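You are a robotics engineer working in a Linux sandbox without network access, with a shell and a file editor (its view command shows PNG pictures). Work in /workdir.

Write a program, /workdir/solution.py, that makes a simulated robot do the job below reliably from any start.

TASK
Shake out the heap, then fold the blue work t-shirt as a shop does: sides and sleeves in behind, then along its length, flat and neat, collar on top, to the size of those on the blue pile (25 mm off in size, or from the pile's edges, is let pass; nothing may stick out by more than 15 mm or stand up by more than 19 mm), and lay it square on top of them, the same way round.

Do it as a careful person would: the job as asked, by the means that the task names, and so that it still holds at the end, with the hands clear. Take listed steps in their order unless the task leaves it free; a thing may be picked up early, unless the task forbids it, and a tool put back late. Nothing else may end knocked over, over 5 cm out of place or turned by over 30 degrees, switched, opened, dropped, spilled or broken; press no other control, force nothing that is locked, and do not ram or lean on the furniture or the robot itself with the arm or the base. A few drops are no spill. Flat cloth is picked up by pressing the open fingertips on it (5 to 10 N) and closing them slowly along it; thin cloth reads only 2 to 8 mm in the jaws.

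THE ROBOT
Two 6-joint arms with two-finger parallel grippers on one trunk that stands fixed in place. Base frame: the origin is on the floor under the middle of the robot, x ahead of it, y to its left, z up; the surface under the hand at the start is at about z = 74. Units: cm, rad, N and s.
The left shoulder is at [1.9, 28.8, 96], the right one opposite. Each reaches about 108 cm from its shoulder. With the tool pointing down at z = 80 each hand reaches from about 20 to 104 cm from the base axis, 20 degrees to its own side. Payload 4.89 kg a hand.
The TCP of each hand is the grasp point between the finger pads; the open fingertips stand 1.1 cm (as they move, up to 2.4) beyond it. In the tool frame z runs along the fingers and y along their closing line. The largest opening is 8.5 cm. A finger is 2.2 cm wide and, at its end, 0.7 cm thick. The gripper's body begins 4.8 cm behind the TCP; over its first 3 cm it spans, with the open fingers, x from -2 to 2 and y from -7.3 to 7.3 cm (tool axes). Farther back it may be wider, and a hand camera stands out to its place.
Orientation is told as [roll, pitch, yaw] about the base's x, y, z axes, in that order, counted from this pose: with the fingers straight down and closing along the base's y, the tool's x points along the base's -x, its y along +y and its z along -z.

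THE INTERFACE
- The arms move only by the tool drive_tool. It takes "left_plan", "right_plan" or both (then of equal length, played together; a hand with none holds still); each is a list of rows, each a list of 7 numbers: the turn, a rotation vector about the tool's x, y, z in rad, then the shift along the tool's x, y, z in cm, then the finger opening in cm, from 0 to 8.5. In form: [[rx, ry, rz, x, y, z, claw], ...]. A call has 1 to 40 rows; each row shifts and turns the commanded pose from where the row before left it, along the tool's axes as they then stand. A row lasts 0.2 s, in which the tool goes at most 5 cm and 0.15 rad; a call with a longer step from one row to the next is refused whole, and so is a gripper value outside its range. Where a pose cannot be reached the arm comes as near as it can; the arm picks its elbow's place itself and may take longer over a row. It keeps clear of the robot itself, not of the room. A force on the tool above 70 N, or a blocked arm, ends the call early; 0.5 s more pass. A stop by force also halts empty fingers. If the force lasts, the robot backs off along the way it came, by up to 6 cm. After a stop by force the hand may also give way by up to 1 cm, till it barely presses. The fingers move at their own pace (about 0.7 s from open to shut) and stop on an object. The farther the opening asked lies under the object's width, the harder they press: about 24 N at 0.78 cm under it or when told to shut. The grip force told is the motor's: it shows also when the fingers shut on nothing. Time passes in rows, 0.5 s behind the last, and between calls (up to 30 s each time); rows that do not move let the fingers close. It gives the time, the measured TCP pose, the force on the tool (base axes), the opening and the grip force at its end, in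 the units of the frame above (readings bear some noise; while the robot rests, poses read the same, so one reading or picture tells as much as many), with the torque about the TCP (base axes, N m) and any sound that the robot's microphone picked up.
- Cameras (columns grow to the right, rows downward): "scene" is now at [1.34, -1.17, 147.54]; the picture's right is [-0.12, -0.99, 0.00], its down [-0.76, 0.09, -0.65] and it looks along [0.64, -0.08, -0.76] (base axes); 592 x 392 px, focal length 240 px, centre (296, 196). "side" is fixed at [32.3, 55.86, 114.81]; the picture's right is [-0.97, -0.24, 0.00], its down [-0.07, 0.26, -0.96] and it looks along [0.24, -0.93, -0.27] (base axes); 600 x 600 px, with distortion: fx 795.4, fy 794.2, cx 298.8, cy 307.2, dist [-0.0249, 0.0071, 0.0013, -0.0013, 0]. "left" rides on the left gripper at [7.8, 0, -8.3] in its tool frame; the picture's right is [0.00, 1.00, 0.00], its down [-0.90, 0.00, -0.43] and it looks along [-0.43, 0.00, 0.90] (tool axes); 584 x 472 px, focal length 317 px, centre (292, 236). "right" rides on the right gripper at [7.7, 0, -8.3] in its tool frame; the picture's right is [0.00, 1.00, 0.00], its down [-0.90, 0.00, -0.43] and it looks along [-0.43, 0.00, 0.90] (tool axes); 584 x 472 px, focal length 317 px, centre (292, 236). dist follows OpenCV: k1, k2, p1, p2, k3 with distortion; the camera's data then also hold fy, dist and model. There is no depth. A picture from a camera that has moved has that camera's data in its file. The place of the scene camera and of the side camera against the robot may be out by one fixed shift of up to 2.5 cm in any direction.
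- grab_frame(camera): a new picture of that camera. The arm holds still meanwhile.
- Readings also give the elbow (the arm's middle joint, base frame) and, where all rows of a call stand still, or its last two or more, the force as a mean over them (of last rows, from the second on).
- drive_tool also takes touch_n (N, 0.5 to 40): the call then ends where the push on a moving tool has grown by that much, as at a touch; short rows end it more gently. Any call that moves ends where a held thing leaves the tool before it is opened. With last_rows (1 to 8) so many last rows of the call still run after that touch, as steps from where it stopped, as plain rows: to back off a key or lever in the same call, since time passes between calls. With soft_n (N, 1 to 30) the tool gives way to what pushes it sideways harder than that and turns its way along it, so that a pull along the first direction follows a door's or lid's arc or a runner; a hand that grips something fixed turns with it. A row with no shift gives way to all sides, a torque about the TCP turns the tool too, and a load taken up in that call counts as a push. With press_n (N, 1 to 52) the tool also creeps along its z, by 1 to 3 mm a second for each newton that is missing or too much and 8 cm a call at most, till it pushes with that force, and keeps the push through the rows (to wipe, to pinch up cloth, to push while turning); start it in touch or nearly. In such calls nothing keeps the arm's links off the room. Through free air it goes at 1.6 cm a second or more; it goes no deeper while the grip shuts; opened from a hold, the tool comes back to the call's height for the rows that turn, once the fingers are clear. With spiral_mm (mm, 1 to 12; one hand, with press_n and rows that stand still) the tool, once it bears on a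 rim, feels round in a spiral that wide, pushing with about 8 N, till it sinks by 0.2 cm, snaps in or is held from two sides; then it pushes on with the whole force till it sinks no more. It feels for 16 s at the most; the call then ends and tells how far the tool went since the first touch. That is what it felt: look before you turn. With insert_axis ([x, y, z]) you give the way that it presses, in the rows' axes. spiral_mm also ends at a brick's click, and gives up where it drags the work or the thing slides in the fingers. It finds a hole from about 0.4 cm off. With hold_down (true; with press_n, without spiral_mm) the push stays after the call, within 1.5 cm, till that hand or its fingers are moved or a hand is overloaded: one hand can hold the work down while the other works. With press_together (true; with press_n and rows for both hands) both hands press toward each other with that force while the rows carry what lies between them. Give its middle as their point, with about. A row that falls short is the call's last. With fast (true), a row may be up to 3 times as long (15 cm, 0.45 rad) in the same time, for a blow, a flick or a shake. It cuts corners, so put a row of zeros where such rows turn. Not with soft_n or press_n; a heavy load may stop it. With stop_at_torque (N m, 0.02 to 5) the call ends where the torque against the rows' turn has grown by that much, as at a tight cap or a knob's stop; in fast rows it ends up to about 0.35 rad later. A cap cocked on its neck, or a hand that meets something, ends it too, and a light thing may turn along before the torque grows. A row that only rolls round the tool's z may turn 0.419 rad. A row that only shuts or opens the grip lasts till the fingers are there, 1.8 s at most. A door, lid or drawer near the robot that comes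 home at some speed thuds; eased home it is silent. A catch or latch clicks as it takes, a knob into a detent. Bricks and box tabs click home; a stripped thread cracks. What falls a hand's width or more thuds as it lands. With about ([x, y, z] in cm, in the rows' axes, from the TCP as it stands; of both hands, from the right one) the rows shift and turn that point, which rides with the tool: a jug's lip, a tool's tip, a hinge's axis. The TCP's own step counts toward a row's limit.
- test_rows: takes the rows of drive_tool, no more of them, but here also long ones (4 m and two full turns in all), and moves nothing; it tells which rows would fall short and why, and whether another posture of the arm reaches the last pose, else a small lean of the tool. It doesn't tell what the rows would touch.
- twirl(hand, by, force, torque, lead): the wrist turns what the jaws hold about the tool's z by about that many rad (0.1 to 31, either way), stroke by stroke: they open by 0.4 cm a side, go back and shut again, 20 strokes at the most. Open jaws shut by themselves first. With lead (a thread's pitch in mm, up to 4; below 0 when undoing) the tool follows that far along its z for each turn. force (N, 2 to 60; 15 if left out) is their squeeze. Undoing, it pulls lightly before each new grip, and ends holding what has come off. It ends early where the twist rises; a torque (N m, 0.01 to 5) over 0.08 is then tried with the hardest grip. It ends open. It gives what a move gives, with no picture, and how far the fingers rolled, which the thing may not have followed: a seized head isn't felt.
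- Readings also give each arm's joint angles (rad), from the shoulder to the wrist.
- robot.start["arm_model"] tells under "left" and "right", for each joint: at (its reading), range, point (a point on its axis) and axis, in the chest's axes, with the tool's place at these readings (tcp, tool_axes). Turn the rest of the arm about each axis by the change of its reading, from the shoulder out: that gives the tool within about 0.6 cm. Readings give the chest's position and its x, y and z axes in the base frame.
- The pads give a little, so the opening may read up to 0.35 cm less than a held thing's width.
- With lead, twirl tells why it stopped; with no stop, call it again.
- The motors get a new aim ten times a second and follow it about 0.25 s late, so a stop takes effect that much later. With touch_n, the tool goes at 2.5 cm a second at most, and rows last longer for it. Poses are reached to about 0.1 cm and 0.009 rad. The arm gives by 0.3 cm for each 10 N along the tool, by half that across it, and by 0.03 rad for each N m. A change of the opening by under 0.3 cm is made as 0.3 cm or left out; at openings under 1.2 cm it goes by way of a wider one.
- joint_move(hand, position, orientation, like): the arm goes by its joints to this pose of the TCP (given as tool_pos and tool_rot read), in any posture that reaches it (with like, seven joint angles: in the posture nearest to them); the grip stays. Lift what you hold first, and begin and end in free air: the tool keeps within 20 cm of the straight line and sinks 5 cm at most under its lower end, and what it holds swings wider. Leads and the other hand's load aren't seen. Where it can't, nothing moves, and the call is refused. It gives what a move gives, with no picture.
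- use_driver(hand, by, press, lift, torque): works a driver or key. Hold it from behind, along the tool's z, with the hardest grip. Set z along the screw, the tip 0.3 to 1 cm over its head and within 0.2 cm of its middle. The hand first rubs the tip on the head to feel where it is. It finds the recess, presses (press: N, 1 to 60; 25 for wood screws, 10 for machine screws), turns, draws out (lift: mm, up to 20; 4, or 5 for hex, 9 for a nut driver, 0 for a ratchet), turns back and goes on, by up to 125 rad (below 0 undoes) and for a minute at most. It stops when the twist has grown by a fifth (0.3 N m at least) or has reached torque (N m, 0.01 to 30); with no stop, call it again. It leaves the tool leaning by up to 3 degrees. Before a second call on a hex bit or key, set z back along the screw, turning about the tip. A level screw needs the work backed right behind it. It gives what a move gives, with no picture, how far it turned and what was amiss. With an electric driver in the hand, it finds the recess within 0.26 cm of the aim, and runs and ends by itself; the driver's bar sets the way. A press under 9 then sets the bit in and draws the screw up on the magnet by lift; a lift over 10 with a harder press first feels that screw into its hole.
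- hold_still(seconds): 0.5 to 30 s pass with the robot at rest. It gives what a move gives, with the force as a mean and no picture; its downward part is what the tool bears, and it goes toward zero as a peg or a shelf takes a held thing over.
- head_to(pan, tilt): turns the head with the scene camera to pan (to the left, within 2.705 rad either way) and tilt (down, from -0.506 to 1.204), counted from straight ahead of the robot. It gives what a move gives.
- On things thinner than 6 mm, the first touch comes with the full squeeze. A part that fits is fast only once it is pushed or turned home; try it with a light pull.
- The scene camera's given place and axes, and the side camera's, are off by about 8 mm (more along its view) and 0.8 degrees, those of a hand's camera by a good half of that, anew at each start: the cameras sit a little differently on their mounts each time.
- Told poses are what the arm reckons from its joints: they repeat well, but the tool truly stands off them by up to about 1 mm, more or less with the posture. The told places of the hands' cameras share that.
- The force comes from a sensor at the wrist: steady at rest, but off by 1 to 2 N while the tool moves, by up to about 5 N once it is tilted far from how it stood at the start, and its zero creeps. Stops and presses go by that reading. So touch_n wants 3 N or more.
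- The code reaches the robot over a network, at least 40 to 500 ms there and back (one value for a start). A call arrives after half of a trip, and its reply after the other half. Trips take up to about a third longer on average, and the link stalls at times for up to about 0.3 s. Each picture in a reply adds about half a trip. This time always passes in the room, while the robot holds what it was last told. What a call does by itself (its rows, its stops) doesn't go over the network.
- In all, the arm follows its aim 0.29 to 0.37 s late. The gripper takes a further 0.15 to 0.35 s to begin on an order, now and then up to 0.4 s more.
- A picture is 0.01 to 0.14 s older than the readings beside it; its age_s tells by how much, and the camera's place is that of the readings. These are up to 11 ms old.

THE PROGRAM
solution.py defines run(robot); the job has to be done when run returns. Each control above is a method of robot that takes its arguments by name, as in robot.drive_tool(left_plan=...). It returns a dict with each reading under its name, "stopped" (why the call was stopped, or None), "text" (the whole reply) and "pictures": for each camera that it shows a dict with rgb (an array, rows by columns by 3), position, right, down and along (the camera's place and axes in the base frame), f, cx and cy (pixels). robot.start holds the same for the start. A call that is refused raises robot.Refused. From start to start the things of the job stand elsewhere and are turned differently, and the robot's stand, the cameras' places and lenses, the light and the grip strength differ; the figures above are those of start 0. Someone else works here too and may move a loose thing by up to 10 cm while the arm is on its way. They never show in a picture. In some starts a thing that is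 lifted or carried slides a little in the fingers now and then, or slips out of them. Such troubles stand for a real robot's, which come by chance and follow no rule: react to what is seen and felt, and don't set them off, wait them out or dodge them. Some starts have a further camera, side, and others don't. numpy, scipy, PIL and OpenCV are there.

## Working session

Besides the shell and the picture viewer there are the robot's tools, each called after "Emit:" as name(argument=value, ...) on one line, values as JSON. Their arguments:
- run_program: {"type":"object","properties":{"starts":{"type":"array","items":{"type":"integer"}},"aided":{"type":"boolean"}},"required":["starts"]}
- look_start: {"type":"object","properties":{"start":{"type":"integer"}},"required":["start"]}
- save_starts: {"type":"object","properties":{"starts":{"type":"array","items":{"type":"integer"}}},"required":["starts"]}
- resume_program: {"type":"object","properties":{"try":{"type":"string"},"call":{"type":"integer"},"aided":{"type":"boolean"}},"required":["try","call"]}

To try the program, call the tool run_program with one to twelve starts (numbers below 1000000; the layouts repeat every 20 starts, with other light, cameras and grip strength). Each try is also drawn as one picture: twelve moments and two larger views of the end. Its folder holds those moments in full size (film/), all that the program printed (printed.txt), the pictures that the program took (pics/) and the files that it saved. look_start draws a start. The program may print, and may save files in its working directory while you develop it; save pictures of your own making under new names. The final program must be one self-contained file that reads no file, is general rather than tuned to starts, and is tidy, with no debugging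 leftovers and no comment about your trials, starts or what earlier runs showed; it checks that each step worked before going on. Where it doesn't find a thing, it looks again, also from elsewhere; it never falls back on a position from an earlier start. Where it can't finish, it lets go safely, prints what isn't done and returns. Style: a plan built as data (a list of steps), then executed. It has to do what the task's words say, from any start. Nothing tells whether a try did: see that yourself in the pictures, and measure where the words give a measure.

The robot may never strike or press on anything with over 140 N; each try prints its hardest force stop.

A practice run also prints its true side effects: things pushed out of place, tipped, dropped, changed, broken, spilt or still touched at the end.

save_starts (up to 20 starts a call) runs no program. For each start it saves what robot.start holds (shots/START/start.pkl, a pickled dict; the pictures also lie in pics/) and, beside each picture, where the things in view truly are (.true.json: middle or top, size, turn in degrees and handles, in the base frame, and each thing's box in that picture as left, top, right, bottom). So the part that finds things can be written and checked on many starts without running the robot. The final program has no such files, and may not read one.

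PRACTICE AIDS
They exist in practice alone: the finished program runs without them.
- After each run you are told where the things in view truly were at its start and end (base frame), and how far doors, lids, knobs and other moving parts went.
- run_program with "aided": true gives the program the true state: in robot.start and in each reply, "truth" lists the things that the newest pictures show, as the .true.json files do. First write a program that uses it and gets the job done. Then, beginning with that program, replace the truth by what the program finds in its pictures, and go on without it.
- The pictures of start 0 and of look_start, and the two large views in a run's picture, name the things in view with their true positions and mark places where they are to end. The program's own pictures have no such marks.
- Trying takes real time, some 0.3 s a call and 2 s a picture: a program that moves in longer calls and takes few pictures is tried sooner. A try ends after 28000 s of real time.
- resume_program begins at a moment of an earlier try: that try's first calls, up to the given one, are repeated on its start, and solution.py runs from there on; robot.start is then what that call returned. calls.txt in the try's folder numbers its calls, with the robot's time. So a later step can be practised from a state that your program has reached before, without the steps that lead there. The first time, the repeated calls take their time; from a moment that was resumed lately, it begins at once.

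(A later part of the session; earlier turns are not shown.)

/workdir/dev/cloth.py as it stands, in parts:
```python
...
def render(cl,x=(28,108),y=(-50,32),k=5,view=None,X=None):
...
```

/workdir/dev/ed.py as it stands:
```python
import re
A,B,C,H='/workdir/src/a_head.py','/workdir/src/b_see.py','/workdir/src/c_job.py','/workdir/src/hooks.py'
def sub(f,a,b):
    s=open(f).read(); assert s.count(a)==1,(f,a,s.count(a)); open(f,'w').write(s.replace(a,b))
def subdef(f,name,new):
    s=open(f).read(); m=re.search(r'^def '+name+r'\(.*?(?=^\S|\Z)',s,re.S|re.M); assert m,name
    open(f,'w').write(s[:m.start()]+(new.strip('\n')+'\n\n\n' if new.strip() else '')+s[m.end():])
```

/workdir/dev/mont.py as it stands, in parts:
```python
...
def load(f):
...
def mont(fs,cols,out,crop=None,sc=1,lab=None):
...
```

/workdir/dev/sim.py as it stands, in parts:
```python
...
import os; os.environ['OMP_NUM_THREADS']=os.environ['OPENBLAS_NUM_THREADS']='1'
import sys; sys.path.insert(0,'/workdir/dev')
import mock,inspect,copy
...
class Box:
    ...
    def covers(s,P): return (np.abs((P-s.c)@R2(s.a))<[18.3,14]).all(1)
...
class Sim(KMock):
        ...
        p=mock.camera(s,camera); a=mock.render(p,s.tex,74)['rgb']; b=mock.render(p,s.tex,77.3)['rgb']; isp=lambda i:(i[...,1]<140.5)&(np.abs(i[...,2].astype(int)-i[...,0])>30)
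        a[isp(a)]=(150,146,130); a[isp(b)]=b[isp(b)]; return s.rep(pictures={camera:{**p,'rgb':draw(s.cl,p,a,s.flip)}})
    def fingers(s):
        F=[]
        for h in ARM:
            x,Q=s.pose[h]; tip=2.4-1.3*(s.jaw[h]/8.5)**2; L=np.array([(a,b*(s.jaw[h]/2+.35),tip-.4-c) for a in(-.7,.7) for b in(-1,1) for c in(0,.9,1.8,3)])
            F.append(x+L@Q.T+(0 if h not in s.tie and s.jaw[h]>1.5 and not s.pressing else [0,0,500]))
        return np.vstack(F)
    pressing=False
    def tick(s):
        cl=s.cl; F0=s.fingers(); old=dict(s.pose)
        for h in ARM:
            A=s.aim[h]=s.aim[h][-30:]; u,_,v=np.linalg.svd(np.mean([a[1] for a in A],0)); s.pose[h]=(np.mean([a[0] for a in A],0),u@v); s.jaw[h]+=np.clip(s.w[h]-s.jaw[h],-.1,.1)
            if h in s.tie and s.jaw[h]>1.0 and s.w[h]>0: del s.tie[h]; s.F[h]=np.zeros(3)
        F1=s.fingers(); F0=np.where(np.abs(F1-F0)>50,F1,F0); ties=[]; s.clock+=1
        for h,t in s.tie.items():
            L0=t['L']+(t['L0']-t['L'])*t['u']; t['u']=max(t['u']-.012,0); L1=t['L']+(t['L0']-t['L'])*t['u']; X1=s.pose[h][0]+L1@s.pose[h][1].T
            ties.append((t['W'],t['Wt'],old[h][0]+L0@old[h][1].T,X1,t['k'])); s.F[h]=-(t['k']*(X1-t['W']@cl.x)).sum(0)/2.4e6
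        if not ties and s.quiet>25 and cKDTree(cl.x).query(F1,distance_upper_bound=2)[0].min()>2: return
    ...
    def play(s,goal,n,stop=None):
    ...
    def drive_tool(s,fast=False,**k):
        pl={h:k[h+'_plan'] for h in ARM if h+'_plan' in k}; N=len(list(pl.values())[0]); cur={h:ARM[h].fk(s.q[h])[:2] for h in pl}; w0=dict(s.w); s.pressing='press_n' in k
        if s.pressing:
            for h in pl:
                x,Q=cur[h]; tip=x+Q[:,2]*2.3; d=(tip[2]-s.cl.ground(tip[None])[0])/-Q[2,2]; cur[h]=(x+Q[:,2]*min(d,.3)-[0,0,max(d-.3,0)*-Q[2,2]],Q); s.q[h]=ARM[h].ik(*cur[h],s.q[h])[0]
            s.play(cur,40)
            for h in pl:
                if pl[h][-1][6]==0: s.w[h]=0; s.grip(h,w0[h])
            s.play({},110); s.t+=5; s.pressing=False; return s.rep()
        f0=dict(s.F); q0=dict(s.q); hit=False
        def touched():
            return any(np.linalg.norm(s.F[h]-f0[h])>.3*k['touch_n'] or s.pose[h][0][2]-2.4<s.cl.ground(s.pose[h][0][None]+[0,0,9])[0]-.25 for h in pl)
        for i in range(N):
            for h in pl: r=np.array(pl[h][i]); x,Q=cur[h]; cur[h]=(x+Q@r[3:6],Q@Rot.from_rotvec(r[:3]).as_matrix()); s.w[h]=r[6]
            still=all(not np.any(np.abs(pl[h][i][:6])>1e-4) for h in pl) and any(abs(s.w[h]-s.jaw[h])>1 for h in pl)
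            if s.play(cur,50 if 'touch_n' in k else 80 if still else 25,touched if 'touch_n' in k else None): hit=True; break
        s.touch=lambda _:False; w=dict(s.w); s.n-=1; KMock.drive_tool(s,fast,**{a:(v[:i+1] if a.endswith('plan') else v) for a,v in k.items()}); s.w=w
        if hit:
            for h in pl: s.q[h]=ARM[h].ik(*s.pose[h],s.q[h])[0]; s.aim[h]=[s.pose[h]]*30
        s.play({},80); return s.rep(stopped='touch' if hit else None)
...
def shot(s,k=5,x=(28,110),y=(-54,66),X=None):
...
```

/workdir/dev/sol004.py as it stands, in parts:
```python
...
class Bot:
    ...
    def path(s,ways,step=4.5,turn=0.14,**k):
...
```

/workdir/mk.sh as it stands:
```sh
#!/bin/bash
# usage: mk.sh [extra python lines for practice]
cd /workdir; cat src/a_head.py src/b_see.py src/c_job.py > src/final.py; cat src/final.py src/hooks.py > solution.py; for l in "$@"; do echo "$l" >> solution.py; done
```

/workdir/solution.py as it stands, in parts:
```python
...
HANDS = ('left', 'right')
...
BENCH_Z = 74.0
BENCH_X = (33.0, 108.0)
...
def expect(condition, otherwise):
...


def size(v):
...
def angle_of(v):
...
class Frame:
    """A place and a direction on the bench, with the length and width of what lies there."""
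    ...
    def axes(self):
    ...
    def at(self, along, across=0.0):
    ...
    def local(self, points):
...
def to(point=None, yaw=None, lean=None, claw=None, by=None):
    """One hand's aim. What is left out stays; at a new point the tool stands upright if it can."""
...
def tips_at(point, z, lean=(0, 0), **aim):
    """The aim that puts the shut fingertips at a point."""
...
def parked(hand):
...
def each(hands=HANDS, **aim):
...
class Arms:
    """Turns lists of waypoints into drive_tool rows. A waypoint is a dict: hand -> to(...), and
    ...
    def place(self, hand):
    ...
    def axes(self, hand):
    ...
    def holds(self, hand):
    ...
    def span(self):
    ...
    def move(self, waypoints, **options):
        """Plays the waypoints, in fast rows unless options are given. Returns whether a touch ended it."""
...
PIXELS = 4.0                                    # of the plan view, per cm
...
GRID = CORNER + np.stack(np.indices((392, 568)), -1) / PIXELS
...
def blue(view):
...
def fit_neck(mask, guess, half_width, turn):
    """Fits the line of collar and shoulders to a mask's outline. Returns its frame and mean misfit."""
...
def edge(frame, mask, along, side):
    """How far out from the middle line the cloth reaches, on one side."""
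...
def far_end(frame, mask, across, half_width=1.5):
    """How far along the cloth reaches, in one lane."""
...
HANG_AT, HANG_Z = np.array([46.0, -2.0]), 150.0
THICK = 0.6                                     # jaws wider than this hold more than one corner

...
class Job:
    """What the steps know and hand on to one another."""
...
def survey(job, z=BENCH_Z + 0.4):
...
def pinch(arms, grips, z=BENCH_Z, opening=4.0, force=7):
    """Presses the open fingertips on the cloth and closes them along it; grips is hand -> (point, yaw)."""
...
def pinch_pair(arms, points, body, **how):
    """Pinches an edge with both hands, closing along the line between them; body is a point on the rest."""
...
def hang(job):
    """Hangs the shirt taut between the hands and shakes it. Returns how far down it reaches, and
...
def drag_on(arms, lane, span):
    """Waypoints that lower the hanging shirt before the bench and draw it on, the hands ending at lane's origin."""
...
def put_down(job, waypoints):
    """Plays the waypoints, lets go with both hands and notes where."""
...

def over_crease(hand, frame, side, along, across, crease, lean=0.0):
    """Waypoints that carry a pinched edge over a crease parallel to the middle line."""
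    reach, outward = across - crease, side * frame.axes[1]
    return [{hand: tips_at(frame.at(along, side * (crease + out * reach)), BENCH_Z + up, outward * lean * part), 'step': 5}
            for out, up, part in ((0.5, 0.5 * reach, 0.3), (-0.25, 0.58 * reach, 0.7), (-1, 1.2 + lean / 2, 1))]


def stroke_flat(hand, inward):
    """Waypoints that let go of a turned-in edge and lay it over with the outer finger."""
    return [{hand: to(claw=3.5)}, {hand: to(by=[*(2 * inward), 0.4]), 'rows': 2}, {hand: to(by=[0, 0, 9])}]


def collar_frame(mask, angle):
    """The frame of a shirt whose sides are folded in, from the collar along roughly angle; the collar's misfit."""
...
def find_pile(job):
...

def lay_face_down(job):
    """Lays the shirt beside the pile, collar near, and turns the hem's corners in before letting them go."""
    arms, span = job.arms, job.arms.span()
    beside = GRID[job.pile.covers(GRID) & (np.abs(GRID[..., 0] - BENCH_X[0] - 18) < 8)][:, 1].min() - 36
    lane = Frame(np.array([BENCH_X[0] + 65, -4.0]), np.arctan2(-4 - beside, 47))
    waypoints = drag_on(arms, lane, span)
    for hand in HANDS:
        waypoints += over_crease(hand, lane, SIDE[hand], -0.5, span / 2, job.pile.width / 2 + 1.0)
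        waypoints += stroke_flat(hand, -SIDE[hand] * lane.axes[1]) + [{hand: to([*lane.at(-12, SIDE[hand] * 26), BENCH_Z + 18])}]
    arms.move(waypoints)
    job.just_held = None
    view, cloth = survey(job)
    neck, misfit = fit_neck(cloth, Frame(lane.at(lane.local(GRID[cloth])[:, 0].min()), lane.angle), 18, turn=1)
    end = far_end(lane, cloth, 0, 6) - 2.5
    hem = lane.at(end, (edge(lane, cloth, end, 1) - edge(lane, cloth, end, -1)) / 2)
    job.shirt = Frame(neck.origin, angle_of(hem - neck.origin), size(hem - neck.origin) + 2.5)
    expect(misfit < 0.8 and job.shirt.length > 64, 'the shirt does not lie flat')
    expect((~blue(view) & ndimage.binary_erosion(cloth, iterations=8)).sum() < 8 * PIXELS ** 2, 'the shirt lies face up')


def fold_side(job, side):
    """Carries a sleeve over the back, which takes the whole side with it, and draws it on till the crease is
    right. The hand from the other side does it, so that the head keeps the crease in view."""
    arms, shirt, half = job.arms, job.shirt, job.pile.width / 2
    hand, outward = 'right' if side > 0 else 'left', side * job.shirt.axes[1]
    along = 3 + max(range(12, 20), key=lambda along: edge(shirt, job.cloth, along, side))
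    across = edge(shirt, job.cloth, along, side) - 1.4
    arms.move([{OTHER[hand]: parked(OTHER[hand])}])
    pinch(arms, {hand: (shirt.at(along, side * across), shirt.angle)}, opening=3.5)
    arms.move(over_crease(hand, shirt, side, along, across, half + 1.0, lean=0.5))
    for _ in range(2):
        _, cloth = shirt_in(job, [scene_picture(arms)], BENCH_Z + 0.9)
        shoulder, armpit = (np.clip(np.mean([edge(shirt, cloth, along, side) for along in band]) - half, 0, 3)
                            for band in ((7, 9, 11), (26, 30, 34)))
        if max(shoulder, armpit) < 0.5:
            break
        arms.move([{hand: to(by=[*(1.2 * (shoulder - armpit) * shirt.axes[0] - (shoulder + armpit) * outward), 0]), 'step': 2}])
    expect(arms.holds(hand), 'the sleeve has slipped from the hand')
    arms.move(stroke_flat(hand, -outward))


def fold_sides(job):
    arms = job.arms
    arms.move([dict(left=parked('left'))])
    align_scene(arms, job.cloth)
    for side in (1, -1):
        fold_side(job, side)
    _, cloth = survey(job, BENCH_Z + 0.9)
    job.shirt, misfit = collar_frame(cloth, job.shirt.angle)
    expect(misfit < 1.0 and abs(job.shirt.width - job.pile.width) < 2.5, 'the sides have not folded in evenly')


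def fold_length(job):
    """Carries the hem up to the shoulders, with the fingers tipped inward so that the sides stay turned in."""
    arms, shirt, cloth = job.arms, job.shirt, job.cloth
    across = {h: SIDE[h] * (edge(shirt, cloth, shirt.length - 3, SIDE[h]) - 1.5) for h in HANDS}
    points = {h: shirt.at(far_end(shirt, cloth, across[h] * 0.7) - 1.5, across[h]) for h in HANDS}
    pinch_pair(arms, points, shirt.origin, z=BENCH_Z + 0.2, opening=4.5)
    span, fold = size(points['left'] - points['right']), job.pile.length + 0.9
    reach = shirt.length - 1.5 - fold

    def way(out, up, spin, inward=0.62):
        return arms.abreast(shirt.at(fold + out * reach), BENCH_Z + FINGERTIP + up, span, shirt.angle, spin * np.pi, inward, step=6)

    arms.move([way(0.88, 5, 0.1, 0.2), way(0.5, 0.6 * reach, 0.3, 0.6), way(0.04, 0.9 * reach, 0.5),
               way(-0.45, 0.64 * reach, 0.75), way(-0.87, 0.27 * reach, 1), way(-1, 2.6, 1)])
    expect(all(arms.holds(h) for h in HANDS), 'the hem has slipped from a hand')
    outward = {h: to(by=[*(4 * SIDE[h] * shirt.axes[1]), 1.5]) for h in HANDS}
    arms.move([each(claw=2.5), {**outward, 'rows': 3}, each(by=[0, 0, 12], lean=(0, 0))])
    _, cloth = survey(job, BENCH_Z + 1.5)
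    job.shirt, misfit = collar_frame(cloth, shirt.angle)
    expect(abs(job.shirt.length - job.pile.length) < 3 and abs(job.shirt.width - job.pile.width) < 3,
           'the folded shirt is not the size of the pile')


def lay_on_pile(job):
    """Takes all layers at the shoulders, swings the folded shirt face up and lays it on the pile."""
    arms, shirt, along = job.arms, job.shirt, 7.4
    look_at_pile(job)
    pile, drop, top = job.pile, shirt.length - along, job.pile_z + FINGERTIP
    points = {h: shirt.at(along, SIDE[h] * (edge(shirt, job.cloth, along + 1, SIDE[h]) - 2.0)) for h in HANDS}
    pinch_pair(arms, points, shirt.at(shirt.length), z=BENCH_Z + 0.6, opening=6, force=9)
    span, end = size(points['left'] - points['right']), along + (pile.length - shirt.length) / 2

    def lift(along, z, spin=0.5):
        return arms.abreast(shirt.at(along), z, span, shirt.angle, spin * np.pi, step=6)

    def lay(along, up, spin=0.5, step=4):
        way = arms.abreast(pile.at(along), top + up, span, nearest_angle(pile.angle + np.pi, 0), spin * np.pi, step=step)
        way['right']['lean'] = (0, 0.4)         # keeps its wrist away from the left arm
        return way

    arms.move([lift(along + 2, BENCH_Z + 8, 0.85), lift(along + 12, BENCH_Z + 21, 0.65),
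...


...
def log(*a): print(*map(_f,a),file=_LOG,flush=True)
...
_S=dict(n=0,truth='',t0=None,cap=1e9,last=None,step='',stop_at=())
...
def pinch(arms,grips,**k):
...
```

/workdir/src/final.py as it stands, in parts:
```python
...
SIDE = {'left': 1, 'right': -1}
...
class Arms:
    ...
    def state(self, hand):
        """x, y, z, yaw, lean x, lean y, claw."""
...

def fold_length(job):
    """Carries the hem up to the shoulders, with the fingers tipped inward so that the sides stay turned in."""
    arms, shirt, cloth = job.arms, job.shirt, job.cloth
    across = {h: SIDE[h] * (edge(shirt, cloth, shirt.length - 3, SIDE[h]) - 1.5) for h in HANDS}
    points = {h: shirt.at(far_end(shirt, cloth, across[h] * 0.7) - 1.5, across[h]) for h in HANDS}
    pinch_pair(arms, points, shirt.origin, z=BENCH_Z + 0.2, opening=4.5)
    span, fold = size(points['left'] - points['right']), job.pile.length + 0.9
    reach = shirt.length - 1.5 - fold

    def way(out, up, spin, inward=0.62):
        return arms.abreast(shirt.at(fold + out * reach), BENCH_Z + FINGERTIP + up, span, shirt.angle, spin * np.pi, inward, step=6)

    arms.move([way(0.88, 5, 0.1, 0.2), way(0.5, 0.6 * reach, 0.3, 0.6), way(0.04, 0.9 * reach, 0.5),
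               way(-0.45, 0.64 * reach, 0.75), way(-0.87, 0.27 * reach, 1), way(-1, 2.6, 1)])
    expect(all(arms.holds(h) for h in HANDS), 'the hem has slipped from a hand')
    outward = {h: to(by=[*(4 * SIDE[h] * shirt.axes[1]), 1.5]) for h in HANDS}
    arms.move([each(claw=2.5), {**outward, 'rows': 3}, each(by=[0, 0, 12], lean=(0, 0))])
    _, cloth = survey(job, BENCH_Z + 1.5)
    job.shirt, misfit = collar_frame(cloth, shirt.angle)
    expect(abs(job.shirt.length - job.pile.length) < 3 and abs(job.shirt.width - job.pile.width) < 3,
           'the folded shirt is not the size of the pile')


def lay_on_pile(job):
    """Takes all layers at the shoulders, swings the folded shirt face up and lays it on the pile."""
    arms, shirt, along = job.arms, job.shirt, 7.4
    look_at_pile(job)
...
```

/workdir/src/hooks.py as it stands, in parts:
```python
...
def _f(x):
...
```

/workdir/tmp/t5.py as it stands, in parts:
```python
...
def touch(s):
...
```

View /workdir/tmp/a.png

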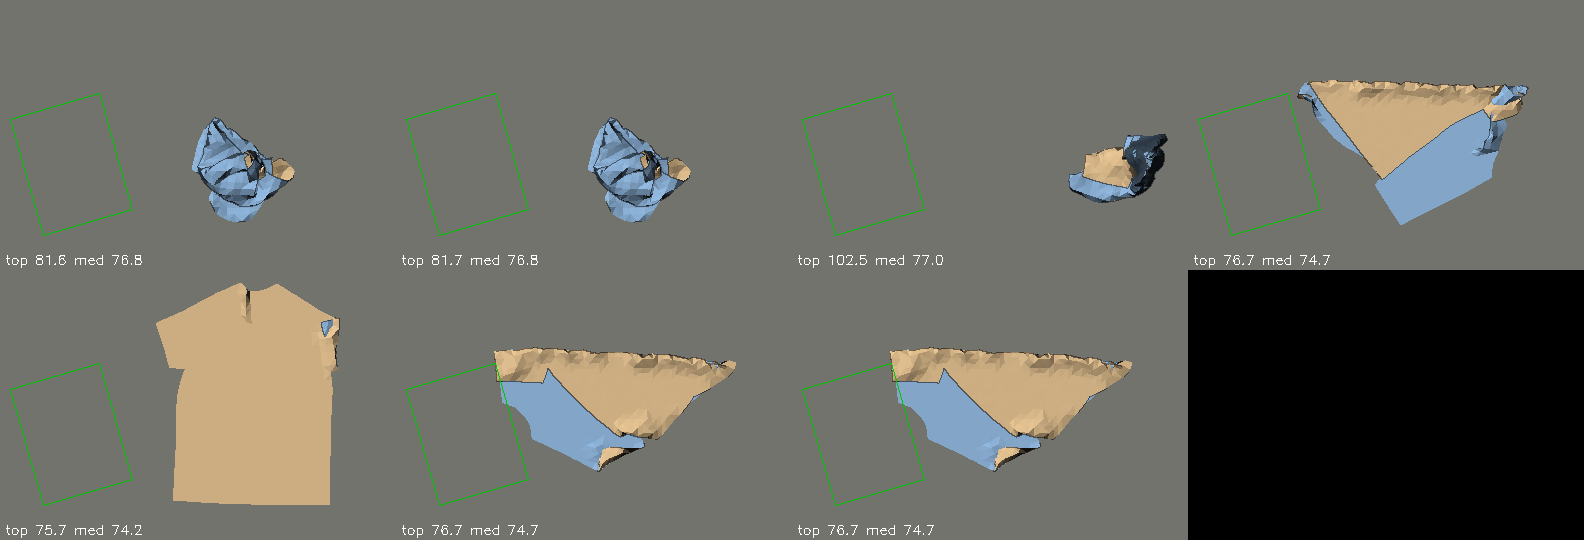

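```bash
cd /workdir; grep "hang\|SETBACK\|pairs" tmp/m/log.txt | cut -c1-200; grep -h "hang " runs/01[01]*/log.txt
python - <<'E'
import sys; sys.path.insert(0,'dev')
from ed import *
subdef(C,'over_crease',''); subdef(C,'stroke_flat','')
subdef(C,'lay_face_down','''
def lay_face_down(job):
    """Lays the shirt out beside the pile, collar near."""
    beside = GRID[job.pile.covers(GRID) & (np.abs(GRID[..., 0] - BENCH_X[0] - 18) < 8)][:, 1].min() - 36
    lane = Frame(np.array([BENCH_X[0] + 65, -4.0]), np.arctan2(-4 - beside, 47))
    put_down(job, drag_on(job.arms, lane, job.arms.span()))
    job.just_held = None
    view, cloth = survey(job)
    neck, misfit = fit_neck(cloth, Frame(lane.at(lane.local(GRID[cloth])[:, 0].min()), lane.angle), 18, turn=1)
    end = far_end(lane, cloth, 0, 6) - 6
    hem = lane.at(end, (edge(lane, cloth, end, 1) - edge(lane, cloth, end, -1)) / 2)
    job.shirt = Frame(neck.origin, angle_of(hem - neck.origin), size(hem - neck.origin) + 6)
    expect(misfit < 0.8 and job.shirt.length > 64, 'the shirt does not lie flat')
    expect((~blue(view) & ndimage.binary_erosion(cloth, iterations=8)).sum() < 8 * PIXELS ** 2, 'the shirt lies face up')
''')
subdef(C,'fold_side','''
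def fold_side(job, side):
    """Turns one side over the back, taut between a hand at the sleeve and a hand at the hem."""
    arms, shirt, cloth, crease = job.arms, job.shirt, job.cloth, job.pile.width / 2 + TUNE['loop']
    far, near = HANDS[::side]
    outward = side * shirt.axes[1]
    sleeve = TUNE['cuff'] + max(range(12, 20), key=lambda along: edge(shirt, cloth, along, side))
    hem = far_end(shirt, cloth, side * 20) - 1.8
    along = {near: sleeve, far: hem}
    reach = {h: edge(shirt, cloth, along[h], side) - 1.4 - crease for h in HANDS}

    def over(hand, turn):
        low, lean, taut = (TUNE['sleeve_z'], 0.8, -1) if hand == near else (TUNE['hem_z'], 0, 1)
        point = shirt.at(along[hand] + taut * TUNE['taut'] * np.sin(turn), side * (crease + reach[hand] * np.cos(turn)))
        return tips_at(point, BENCH_Z + TUNE['arc'] * reach[hand] * np.sin(turn) + low * turn / np.pi, outward * lean)

    arms.move([{far: parked(far)}])
    pinch(arms, {near: (shirt.at(sleeve, side * (crease + reach[near])), shirt.angle)}, opening=3.5)
    arms.move([{near: tips_at(shirt.at(sleeve, side * 23), BENCH_Z + max(crease + reach[near] - 23, 4), outward * 0.8)},
               {far: to([*shirt.at(hem - 22, side * 34), BENCH_Z + 22], shirt.angle)}])
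    pinch(arms, {far: (shirt.at(hem, side * (crease + reach[far])), shirt.angle)}, opening=3.5)
    arms.move([{'step': 5, **{h: over(h, turn) for h in HANDS}} for turn in np.linspace(1.0, np.pi, 6)])
    expect(all(arms.holds(h) for h in HANDS), 'the side has slipped from a hand')
    arms.move([{near: to(claw=2.2), far: to(claw=3.5)},
               {near: to(by=[*(-3 * outward), 2.5]), far: to(by=[*(-2 * outward), 0.4]), 'rows': 2}, each(by=[0, 0, 9]),
               {h: parked(h) for h in HANDS}])
''')
subdef(C,'fold_sides','''
def fold_sides(job):
    for side in (1, -1):
        fold_side(job, side)
        _, cloth = survey(job, BENCH_Z + 0.7)
    job.shirt, misfit = collar_frame(cloth, job.shirt.angle)
    expect(misfit < 1.0 and abs(job.shirt.width - job.pile.width) < 2.5, 'the sides have not folded in evenly')
''')
sub(C,"THICK = 0.6 ","TUNE = dict(loop=1.0, cuff=3, sleeve_z=3.0, hem_z=1.8, taut=0.5, arc=0.8, inset=4.0)\nTHICK = 0.6 ")
sub(C,"SIDE[h]) - 1.5) for h in HANDS}","SIDE[h]) - TUNE['inset']) for h in HANDS}")
sub(C,"across[h] * 0.7) - 1.5","across[h]) - 1.5")
E
cat > dev/drive.py <<'E'
import sys,os,time; sys.path.insert(0,'/workdir/dev'); sys.path.insert(0,'/workdir')
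from sim import *
W='/workdir/tmp/m'+os.environ.get('W',''); os.makedirs(W,exist_ok=True); os.chdir(W); os.system('rm -f *.pkl')
import solution as S
def save(job,name): pickle.dump(job,open(f'/workdir/tmp/ck_{name}.pk','wb'))
def load(name):
    job=pickle.load(open(f'/workdir/tmp/ck_{name}.pk','rb')); job.arms.robot.film=[]; return job
def fresh(n,**kw):
    m=Sim(n,**kw); m.cl.place([36,-12],0); m.play({},100); job=S.Job(S.Arms(m)); S.find_pile(job); return job
def do(job,*fs):
    for f in fs:
        S._S['step']=f; S.log('STEP',f)
        try: getattr(S,f)(job)
        except S.Setback as e: print('SETBACK',f,e,flush=True)
def top(job,k=5,x=(30,106),y=(-46,28),under=False):
    m=job.arms.robot
    return shot(m,k,x,y,X=m.cl.x*[1,1,-1]+[0,0,148] if under else None)
def sideview(cl,X,k=5,x=(25,110),z=(72,125)): return render(cl,z,(-x[1],-x[0]),k,X=np.c_[X[:,2],-X[:,0],-X[:,1]])[0]
def endview(cl,X,k=5,y=(-50,35),z=(72,125)): return render(cl,z,y,k,X=np.c_[X[:,2],X[:,1],-X[:,0]])[0]
def out(ims,cols): mont(ims,cols,'/workdir/tmp/a.png')
E
cat > tmp/s2.py <<'E'
import sys; sys.path.insert(0,'/workdir/dev')
from drive import *
job=fresh(4); m=job.arms.robot; m.cl.place([104,-13],np.pi); m.flip=True; m.play({},50); save(job,'flat4')
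_,cl=S.survey(job); S.pinch_pair(job.arms,{'left':np.array([36.6,9.8]),'right':np.array([36.6,-35.8])},np.array([70,-13])); print(S.hang(job),job.arms.span(),job.print_seen); save(job,'hang4')
ims=[]
for f in ('lay_face_down','fold_sides','fold_length'): do(job,f); ims.append(top(job)); save(job,f+'4')
ims.append(top(job,under=True))
do(job,'lay_on_pile'); ims.append(top(job,x=(20,96),y=(5,79))); out(ims,3)
E
./mk.sh; time python tmp/s2.py
```

```text
SETBACK shake_out the shirt hangs off the bench
  hang (40.75,False) 78.86 print False
  pairs ((1.88,[[42.0,1.5],[84.5,-37.5]]),(1.6,[[42.0,1.5],[76.8,-34.5]]),(1.3,[[42.0,1.5],[56.8,-25.8]]))
  hang (56.0,False) 66.7 print False
  pairs ((3.08,[[38.8,-33.0],[40.5,13.8]]),(1.88,[[105.2,-17.5],[94.2,17.5]]),(1.68,[[95.0,-35.8],[105.8,-7.0]]))
  hang (67.0,False) 52.27 print False
  pairs ((2.04,[[40.8,-39.8],[45.0,20.0]]),(1.68,[[40.8,-39.8],[57.2,15.2]]),(1.33,[[98.5,-33.0],[45.0,20.0]]))
  hang (55.5,False) 67.14 print False
SETBACK take_hem the hem has not come to hand
  hang (33.75,False) 80.79 print False
  hang (63.0,False) 45.27 print True
  hang (64.5,False) 42.47 print False
  hang (63.5,True) 46.14 print True
  hang (63.75,True) 47.16 print False
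  hang (63.75,True) 45.72 print TrueTraceback (most recent call last):
  File "/workdir/tmp/s2.py", line 3, in <module>
    job=fresh(4); m=job.arms.robot; m.cl.place([104,-13],np.pi); m.flip=True; m.play({},50); save(job,'flat4')
                                                                                             ~~~~^^^^^^^^^^^^^
  File "/workdir/dev/drive.py", line 5, in save
    def save(job,name): pickle.dump(job,open(f'/workdir/tmp/ck_{name}.pk','wb'))
                        ~~~~~~~~~~~^^^^^^^^^^^^^^^^^^^^^^^^^^^^^^^^^^^^^^^^^^^^^
AttributeError: Can't get local object 'Sim.drive_tool.<locals>.<lambda>'

real	0m3.942s
user	0m3.731s
sys	0m0.208s
```

View /workdir/tmp/a.png

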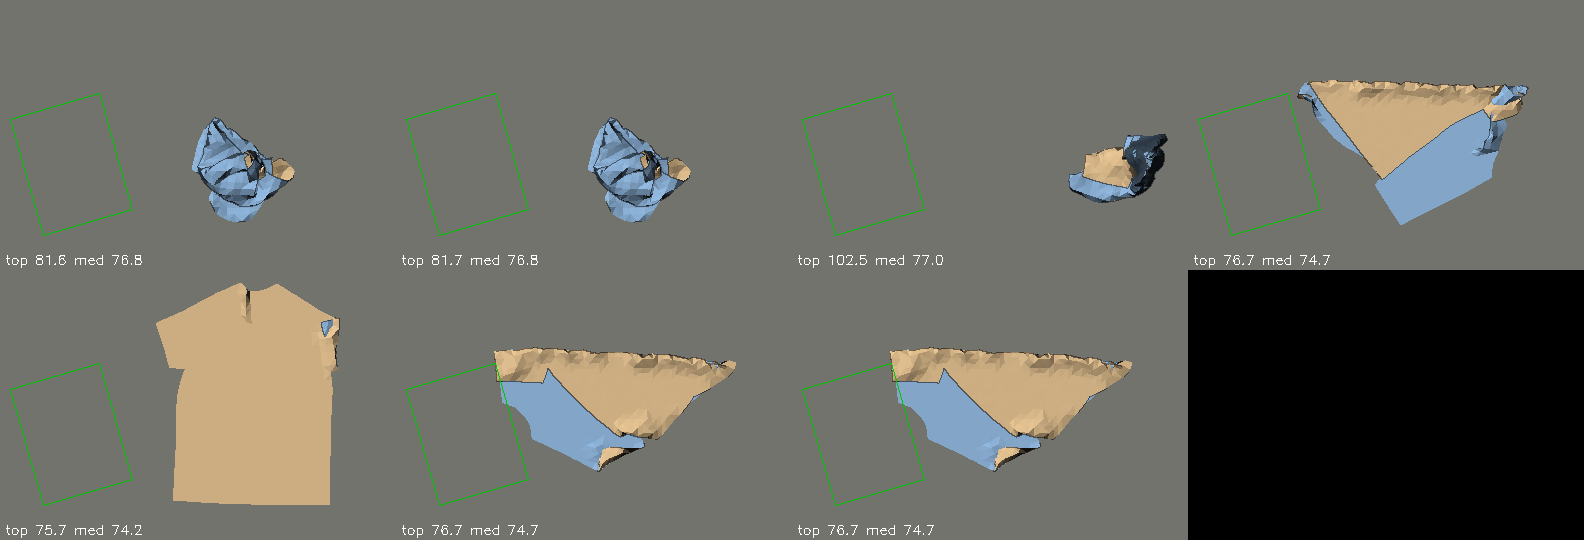

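```bash
cd /workdir; python - <<'E'
import sys; sys.path.insert(0,'dev')
from ed import *
f='dev/sim.py'
sub(f,"s.touch=lambda _:False; ","")
sub(f,"    pressing=False\n","    pressing=False\n    def touch(s,_): return False\n")
sub(f,"np.linalg.norm(s.F[h]-f0[h])>.3*k['touch_n']","np.linalg.norm(s.F[h][:2])>.95")
E
time python tmp/s2.py
```

```text
   grip left layers 1 [[66, -24], [66, -21], [69, -24], [69, -21]]
   grip right layers 1 [[66, 21], [66, 24], [69, 21]]
(68.5, True) 49.94000100120143 False
   grip right layers 1 [[18, -33], [18, -30], [21, -33], [21, -30]]
   grip left layers 1 [[66, -24], [66, -21], [69, -21]]
   grip left layers 2 [[21, 18], [21, 21], [21, 24], [24, 18], [24, 21], [24, 24]]
   grip right layers 1 [[66, 21], [66, 24], [69, 21]]
call 68 ['move', 'pinch', 'pinch', 'pinch_pair'] {'arms': (8, [3.0, 7.0, 7.0])}
   grip left layers 2 [[66, -18], [66, -15], [66, -9], [66, -6], [69, -9], [69, -6]]
   grip right layers 2 [[66, 9], [66, 12], [66, 18], [66, 21], [69, 21]]
SETBACK fold_length the folded shirt is not the size of the pile
   grip left layers 4 [[6, -15], [6, -12], [9, -15], [9, -12], [66, -21], [69, -21], [69, -12]]
   grip right layers 2 [[9, 12], [9, 15], [69, 21]]
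real	1m38.303s
user	1m38.200s
sys	0m0.153s
```

View /workdir/tmp/a.png

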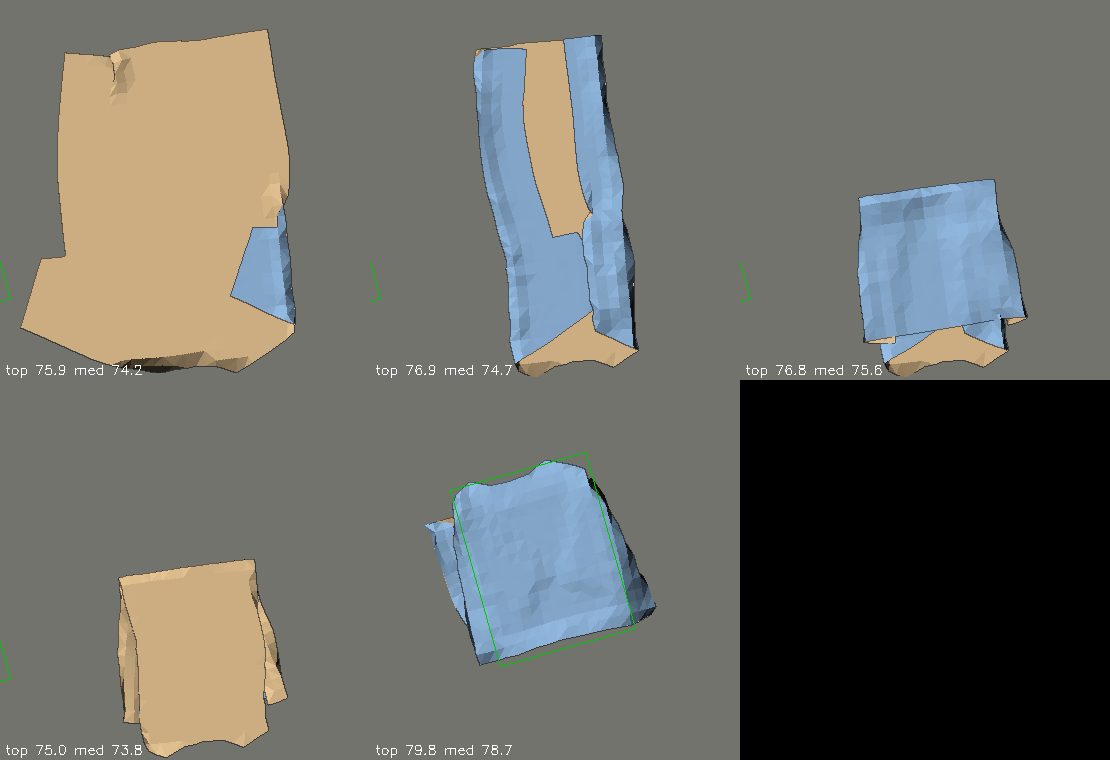

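```bash
cd /workdir; cat >> dev/drive.py <<'E'
def marks(im,pose,f):
    for h,(x,Q) in pose.items():
        a,b,c,d=(tuple(int(v) for v in f(p)) for p in (x+Q[:,2]*2.4,x-Q[:,2]*5,x+Q[:,2]*2.4+Q[:,1],x+Q[:,2]*2.4-Q[:,1])); cv2.line(im,a,b,(0,0,255),1); cv2.line(im,c,d,(0,255,0),2)
    return im
def strip(m,idx,k=3.2,x=(30,106),y=(-36,20),z=(72,115)):
    ims=[]
    for i in idx:
        n,X,pose=m.film[i]; a=marks(render(m.cl,x,y,k,X=X)[0],pose,lambda p:((y[1]-p[1])*k,(x[1]-p[0])*k)); b=marks(endview(m.cl,X,k,y,z),pose,lambda p:((y[1]-p[1])*k,(z[1]-p[2])*k))
        im=np.vstack([a,b]); cv2.putText(im,f'{i} #{n}',(2,12),0,.4,(255,255,255),1); ims.append(im)
    return ims
E
cat > tmp/s3.py <<'E'
import sys; sys.path.insert(0,'/workdir/dev')
from drive import *
job=load('fold_sides4'); m=job.arms.robot; do(job,'fold_length'); print([f[0] for f in m.film])
n=[f[0] for f in m.film]; i0=n.index(n[0]+1) if n[0]+1 in n else 0
out(strip(m,np.linspace(i0,len(n)-3,18).astype(int)),9)
E
time python tmp/s3.py; tail -12 tmp/m/log.txt | cut -c1-200
```

```text
call 68 ['move', 'pinch', 'pinch', 'pinch_pair'] {'arms': (8, [3.0, 7.0, 7.0])}
   grip left layers 2 [[66, -18], [66, -15], [66, -9], [66, -6], [69, -9], [69, -6]]
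   grip right layers 2 [[66, 9], [66, 12], [66, 18], [66, 21], [69, 21]]
SETBACK fold_length the folded shirt is not the size of the pile
[69, 69, 69, 69, 69, 70, 70, 70, 70, 70, 71, 71, 71, 71, 71, 71, 71, 71, 71, 71, 71, 71, 71, 71, 71, 71, 71, 71, 72, 72, 72, 72, 72, 72, 72, 72, 72, 72, 72, 73, 73, 73, 73, 73, 73, 73, 73, 73, 73, 73, 73, 73, 73, 75, 75, 75, 75, 75]
STEP fold_length
  pinch (left,right) (([95.0,3.6],0.13),([97.3,-13.8],0.13))
#1 t=108.4 dt=2.9 n=11 r=1 |[94.7,3.5,77.3] w=4.5 F=[0,0,0] |[97.2,-13.8,77.3] w=4.5 F=[0,0,0] 
#2 t=113.4 dt=5.0 n=8 r=1 |[94.8,3.6,76.4] w=0.66 F=[0,0,0] |[97.3,-13.8,76.5] w=0.66 F=[0,0,0] 
#3 t=117.1 dt=3.7 n=15 r=5 |[40.4,-2.5,78.6] w=0.66 F=[0,0,0] |[43.3,-22.7,78.6] w=0.66 F=[0,0,0] 
#4 t=119.0 dt=1.9 n=6 r=4 |[39.9,1.4,92.0] w=2.5 F=[0,0,0] |[43.9,-26.6,92.1] w=2.5 F=[0,0,0] 
#5 t=121.7 dt=2.7 n=10 r=4 |[58.4,-9.0,116.0] w=8.5 F=[0,0,0] |[38.0,-38.0,132.0] w=4.0 F=[0,0,0] 
#7 t=122.8 dt=1.1 n=2 r=2 |[62.8,-9.0,120.1] w=8.5 F=[0,0,0] |[38.0,-38.0,132.0] w=4.0 F=[0,0,0] 
  neck (F(32.0,-13.2,7.2deg,0.0x0.0),0.41)
  collar (F(32.1,-13.7,7.2deg,36.6x31.7),0.41) ((12.8,11.6),(16.1,16.3),(15.9,15.8),(15.1,14.9),(13.9,13.9))
real	0m21.430s
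user	0m21.266s
sys	0m0.144s
```

View /workdir/tmp/a.png

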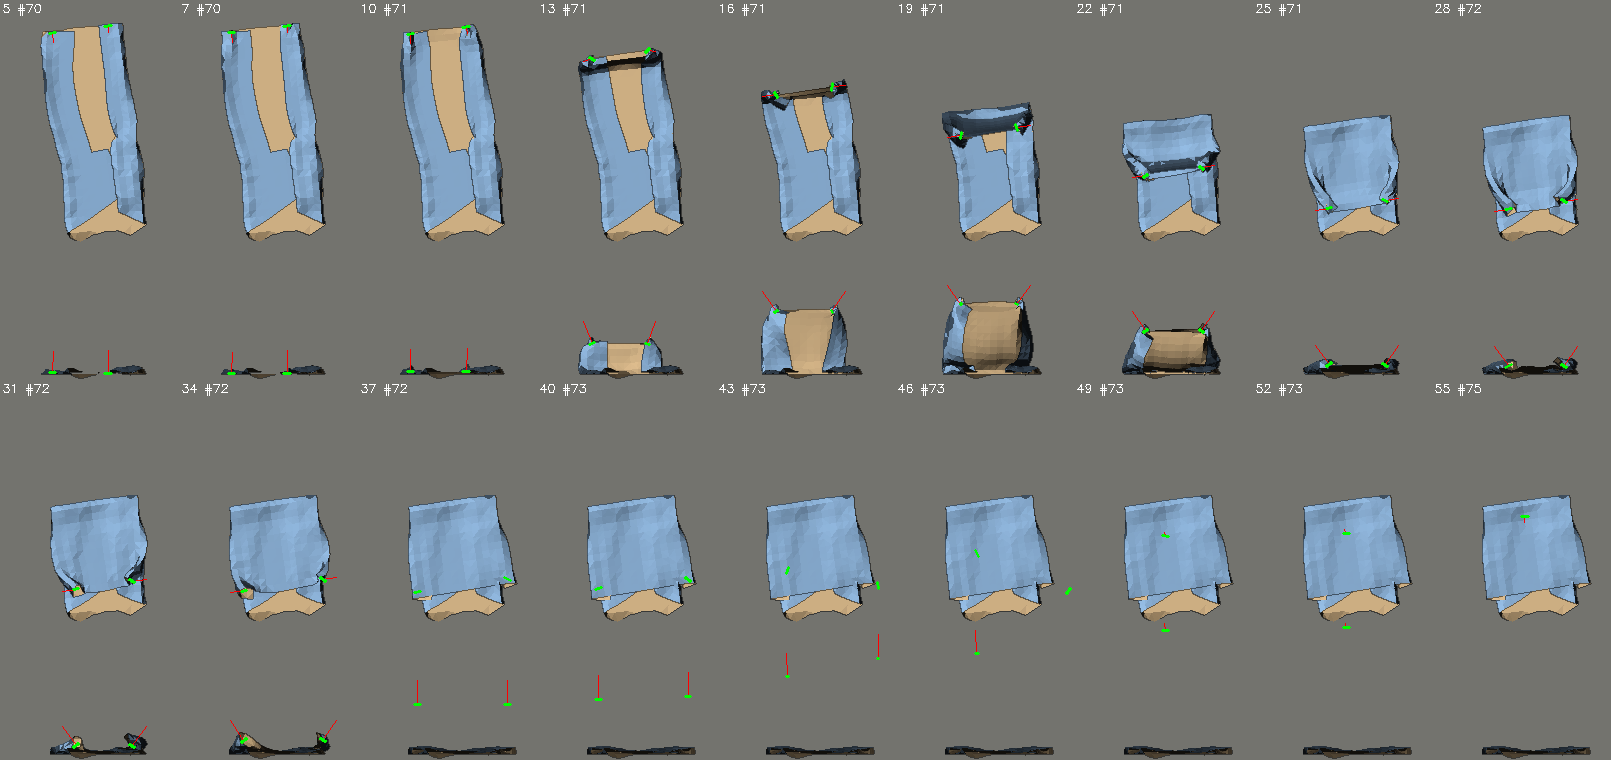

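```bash
cd /workdir; cat > tmp/s4.py <<'E'
import sys; sys.path.insert(0,'/workdir/dev')
from drive import *
ims=[]
for name,kw in (('a',{}),('b',dict(c=2.6,h=2.6,thick=.45))):
    job=fresh(4,**kw); m=job.arms.robot; m.cl.place([34.5,-12],.12); m.flip=True; m.play({},50); job.shirt=S.Frame(np.array([34.5,-12]),.12,68.5); S.survey(job); save(job,'laid_'+name)
    do(job,'fold_sides'); ims.append(top(job)); save(job,'strip_'+name); print(S._f(job.shirt))
out(ims,3)
E
python tmp/s4.py; grep collar tmp/m/log.txt | tail -4
```

```text
   grip right layers 1 [[18, 30], [18, 33], [21, 30]]
   grip left layers 1 [[66, 21], [66, 24], [69, 21], [69, 24]]
   grip left layers 1 [[18, -33], [18, -30], [21, -33]]
   grip right layers 1 [[66, -24], [66, -21], [69, -24], [69, -21]]
call 50 ['move', 'fold_side', 'fold_sides', 'do'] {'arms': (1, [2.7, 4.0, 0.0])}
F(34.5,-11.6,6.4deg,68.8x25.4)
   grip right layers 1 [[18, 30], [18, 33], [21, 30]]
   grip left layers 1 [[66, 21], [66, 24], [69, 21], [69, 24]]
   grip left layers 1 [[18, -33], [18, -30], [21, -33]]
   grip right layers 1 [[66, -24], [66, -21], [69, -24], [69, -21]]
call 50 ['move', 'fold_side', 'fold_sides', 'do'] {'arms': (1, [2.7, 4.0, 0.0])}
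F(34.7,-13.4,8.4deg,68.6x25.3)
  collar (F(34.5,-11.6,6.4deg,68.8x25.4),0.23) ((12.0,12.6),(12.3,12.6),(12.4,12.7),(12.6,12.6),(12.4,12.8),(12.5,12.5),(12.6,12.7),(12.8,12.6),(12.8,12.4),(12.6,12.4),(12.9,12.5))
  collar (F(78.3,49.6,196.0deg,37.1x27.8),0.23) ((13.7,13.8),(13.8,13.8),(13.9,13.9),(13.8,13.9),(13.8,13.9),(13.6,13.8))
  collar (F(77.9,49.4,196.0deg,36.6x27.6),0.25) ((13.6,13.7),(13.7,13.7),(13.8,13.7),(13.7,13.7),(13.8,13.7))
  collar (F(34.7,-13.4,8.4deg,68.6x25.3),0.26) ((11.5,11.7),(11.5,11.7),(11.4,11.9),(11.2,11.9),(11.0,12.1),(11.6,12.4),(12.3,12.4),(12.8,12.6),(13.1,12.8),(12.7,13.0),(12.6,13.2))
```

View /workdir/tmp/a.png

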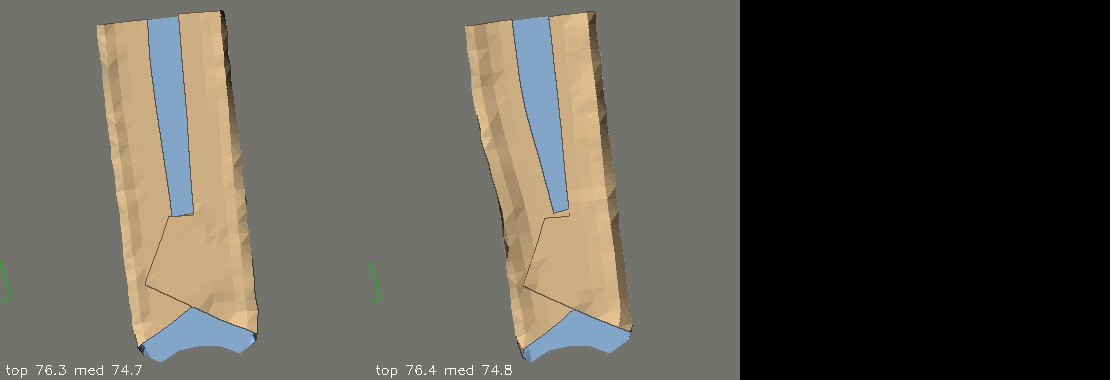

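```bash
cd /workdir; python - <<'E'
import sys; sys.path.insert(0,'dev')
from ed import *
sub(C,"loop=1.0,","loop=2.2,")
sub(C,"inset=4.0)","inset=1.6, bite=1.6, yaw0=0.75, yaw1=-0.8, lean1=(0.35, 0.35), end_z=2.6, high=0.85, stroke=(0, 0), fold=0.9)")
subdef(C,'fold_length','''
def fold_length(job):
    """Carries the hem up to the shoulders, with the fingers tipped inward so that the sides stay turned in."""
    arms, shirt, cloth, T = job.arms, job.shirt, job.cloth, TUNE
    across = {h: SIDE[h] * (edge(shirt, cloth, shirt.length - 3, SIDE[h]) - T['inset']) for h in HANDS}
    along = {h: far_end(shirt, cloth, across[h] * 0.85) - T['bite'] for h in HANDS}
    pinch(arms, {h: (shirt.at(along[h], across[h]), shirt.angle - SIDE[h] * T['yaw0']) for h in HANDS}, z=BENCH_Z + 0.2, opening=4.5)
    fold, start = job.pile.length + T['fold'], {h: arms.state(h) for h in HANDS}

    def way(turn):
        aims, part = {'step': 6}, turn / np.pi
        for h in HANDS:
            reach, lean = along[h] - fold, np.array([T['lean1'][0], -SIDE[h] * T['lean1'][1]]) @ shirt.axes
            aims[h] = tips_at(shirt.at(fold + reach * np.cos(turn), across[h]), BENCH_Z + T['high'] * reach * np.sin(turn) + T['end_z'] * part,
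                              start[h][4:6] * (1 - part) + lean * part, yaw=start[h][3] * (1 - part) + (shirt.angle - SIDE[h] * T['yaw1']) * part)
        return aims

    arms.move([way(turn) for turn in np.linspace(0, np.pi, 9)[1:]])
    expect(all(arms.holds(h) for h in HANDS), 'the hem has slipped from a hand')
    outward = {h: to(by=[*(np.array([-T['stroke'][0], SIDE[h] * T['stroke'][1]]) @ shirt.axes), 0.5]) for h in HANDS}
    arms.move([each(claw=3.5), {**outward, 'rows': 2}, each(by=[0, 0, 12], lean=(0, 0))])
    _, cloth = survey(job, BENCH_Z + 1.5)
    job.shirt, misfit = collar_frame(cloth, shirt.angle)
    expect(abs(job.shirt.length - job.pile.length) < 3 and abs(job.shirt.width - job.pile.width) < 3,
           'the folded shirt is not the size of the pile')
''')
E
./mk.sh; python tmp/s4.py >/dev/null
cat >> dev/drive.py <<'E'
def part(job,sel,k=5,x=(30,76),y=(-32,12),under=False):
    cl=copy.copy(job.arms.robot.cl); cl.T=cl.T[sel(cl.P[cl.T].mean(1))]
    return render(cl,x,y,k,X=cl.x*[1,1,-1] if under else None)[0]
def par(f,args):
    import multiprocessing as mp
    with mp.Pool(2) as p: return p.map(f,args,1)
def label(im,t):
    for i in range(0,len(t),36): cv2.putText(im,t[i:i+36],(2,11+i//3),0,.36,(255,255,255),1)
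    return im
E
cat > tmp/s5.py <<'E'
import sys; sys.path.insert(0,'/workdir/dev')
from drive import *
base=dict(S.TUNE)
def f(a):
    name,kw=a; S.TUNE.update(base); S.TUNE.update(kw); job=load('strip_'+name); job.arms.robot.verbose=0; do(job,'fold_length'); m=job.arms.robot
    held=[i for i,fr in enumerate(m.film) if fr[0]==m.film[0][0]+2][-1]
    return np.vstack([label(render(m.cl,(30,76),(-32,12),5,X=m.film[held][1])[0],name+str(list(kw.items())).replace("'",'').replace(' ','')),top(job,5,(30,76),(-32,12)),part(job,lambda P:P[:,0]>38,under=True)])
V=eval(sys.argv[1]); out(par(f,[(n,v) for n in sys.argv[2] for v in V]),8)
E
time python tmp/s5.py "[{},dict(yaw1=0.75),dict(yaw0=0,yaw1=0,inset=5,lean1=(.5,0)),dict(yaw0=0,yaw1=0,inset=2,lean1=(.5,0)),dict(yaw0=.75,yaw1=.75,inset=4,lean1=(.4,.2)),dict(yaw0=.75,yaw1=1.57,inset=4,lean1=(.4,.2)),dict(yaw0=.75,yaw1=2.35)]" a
```

```text
SETBACK fold_length the folded shirt is not the size of the pile
SETBACK fold_length the folded shirt is not the size of the pile
SETBACK fold_length the folded shirt is not the size of the pile
real	1m5.096s
user	1m55.880s
sys	0m0.552s
```

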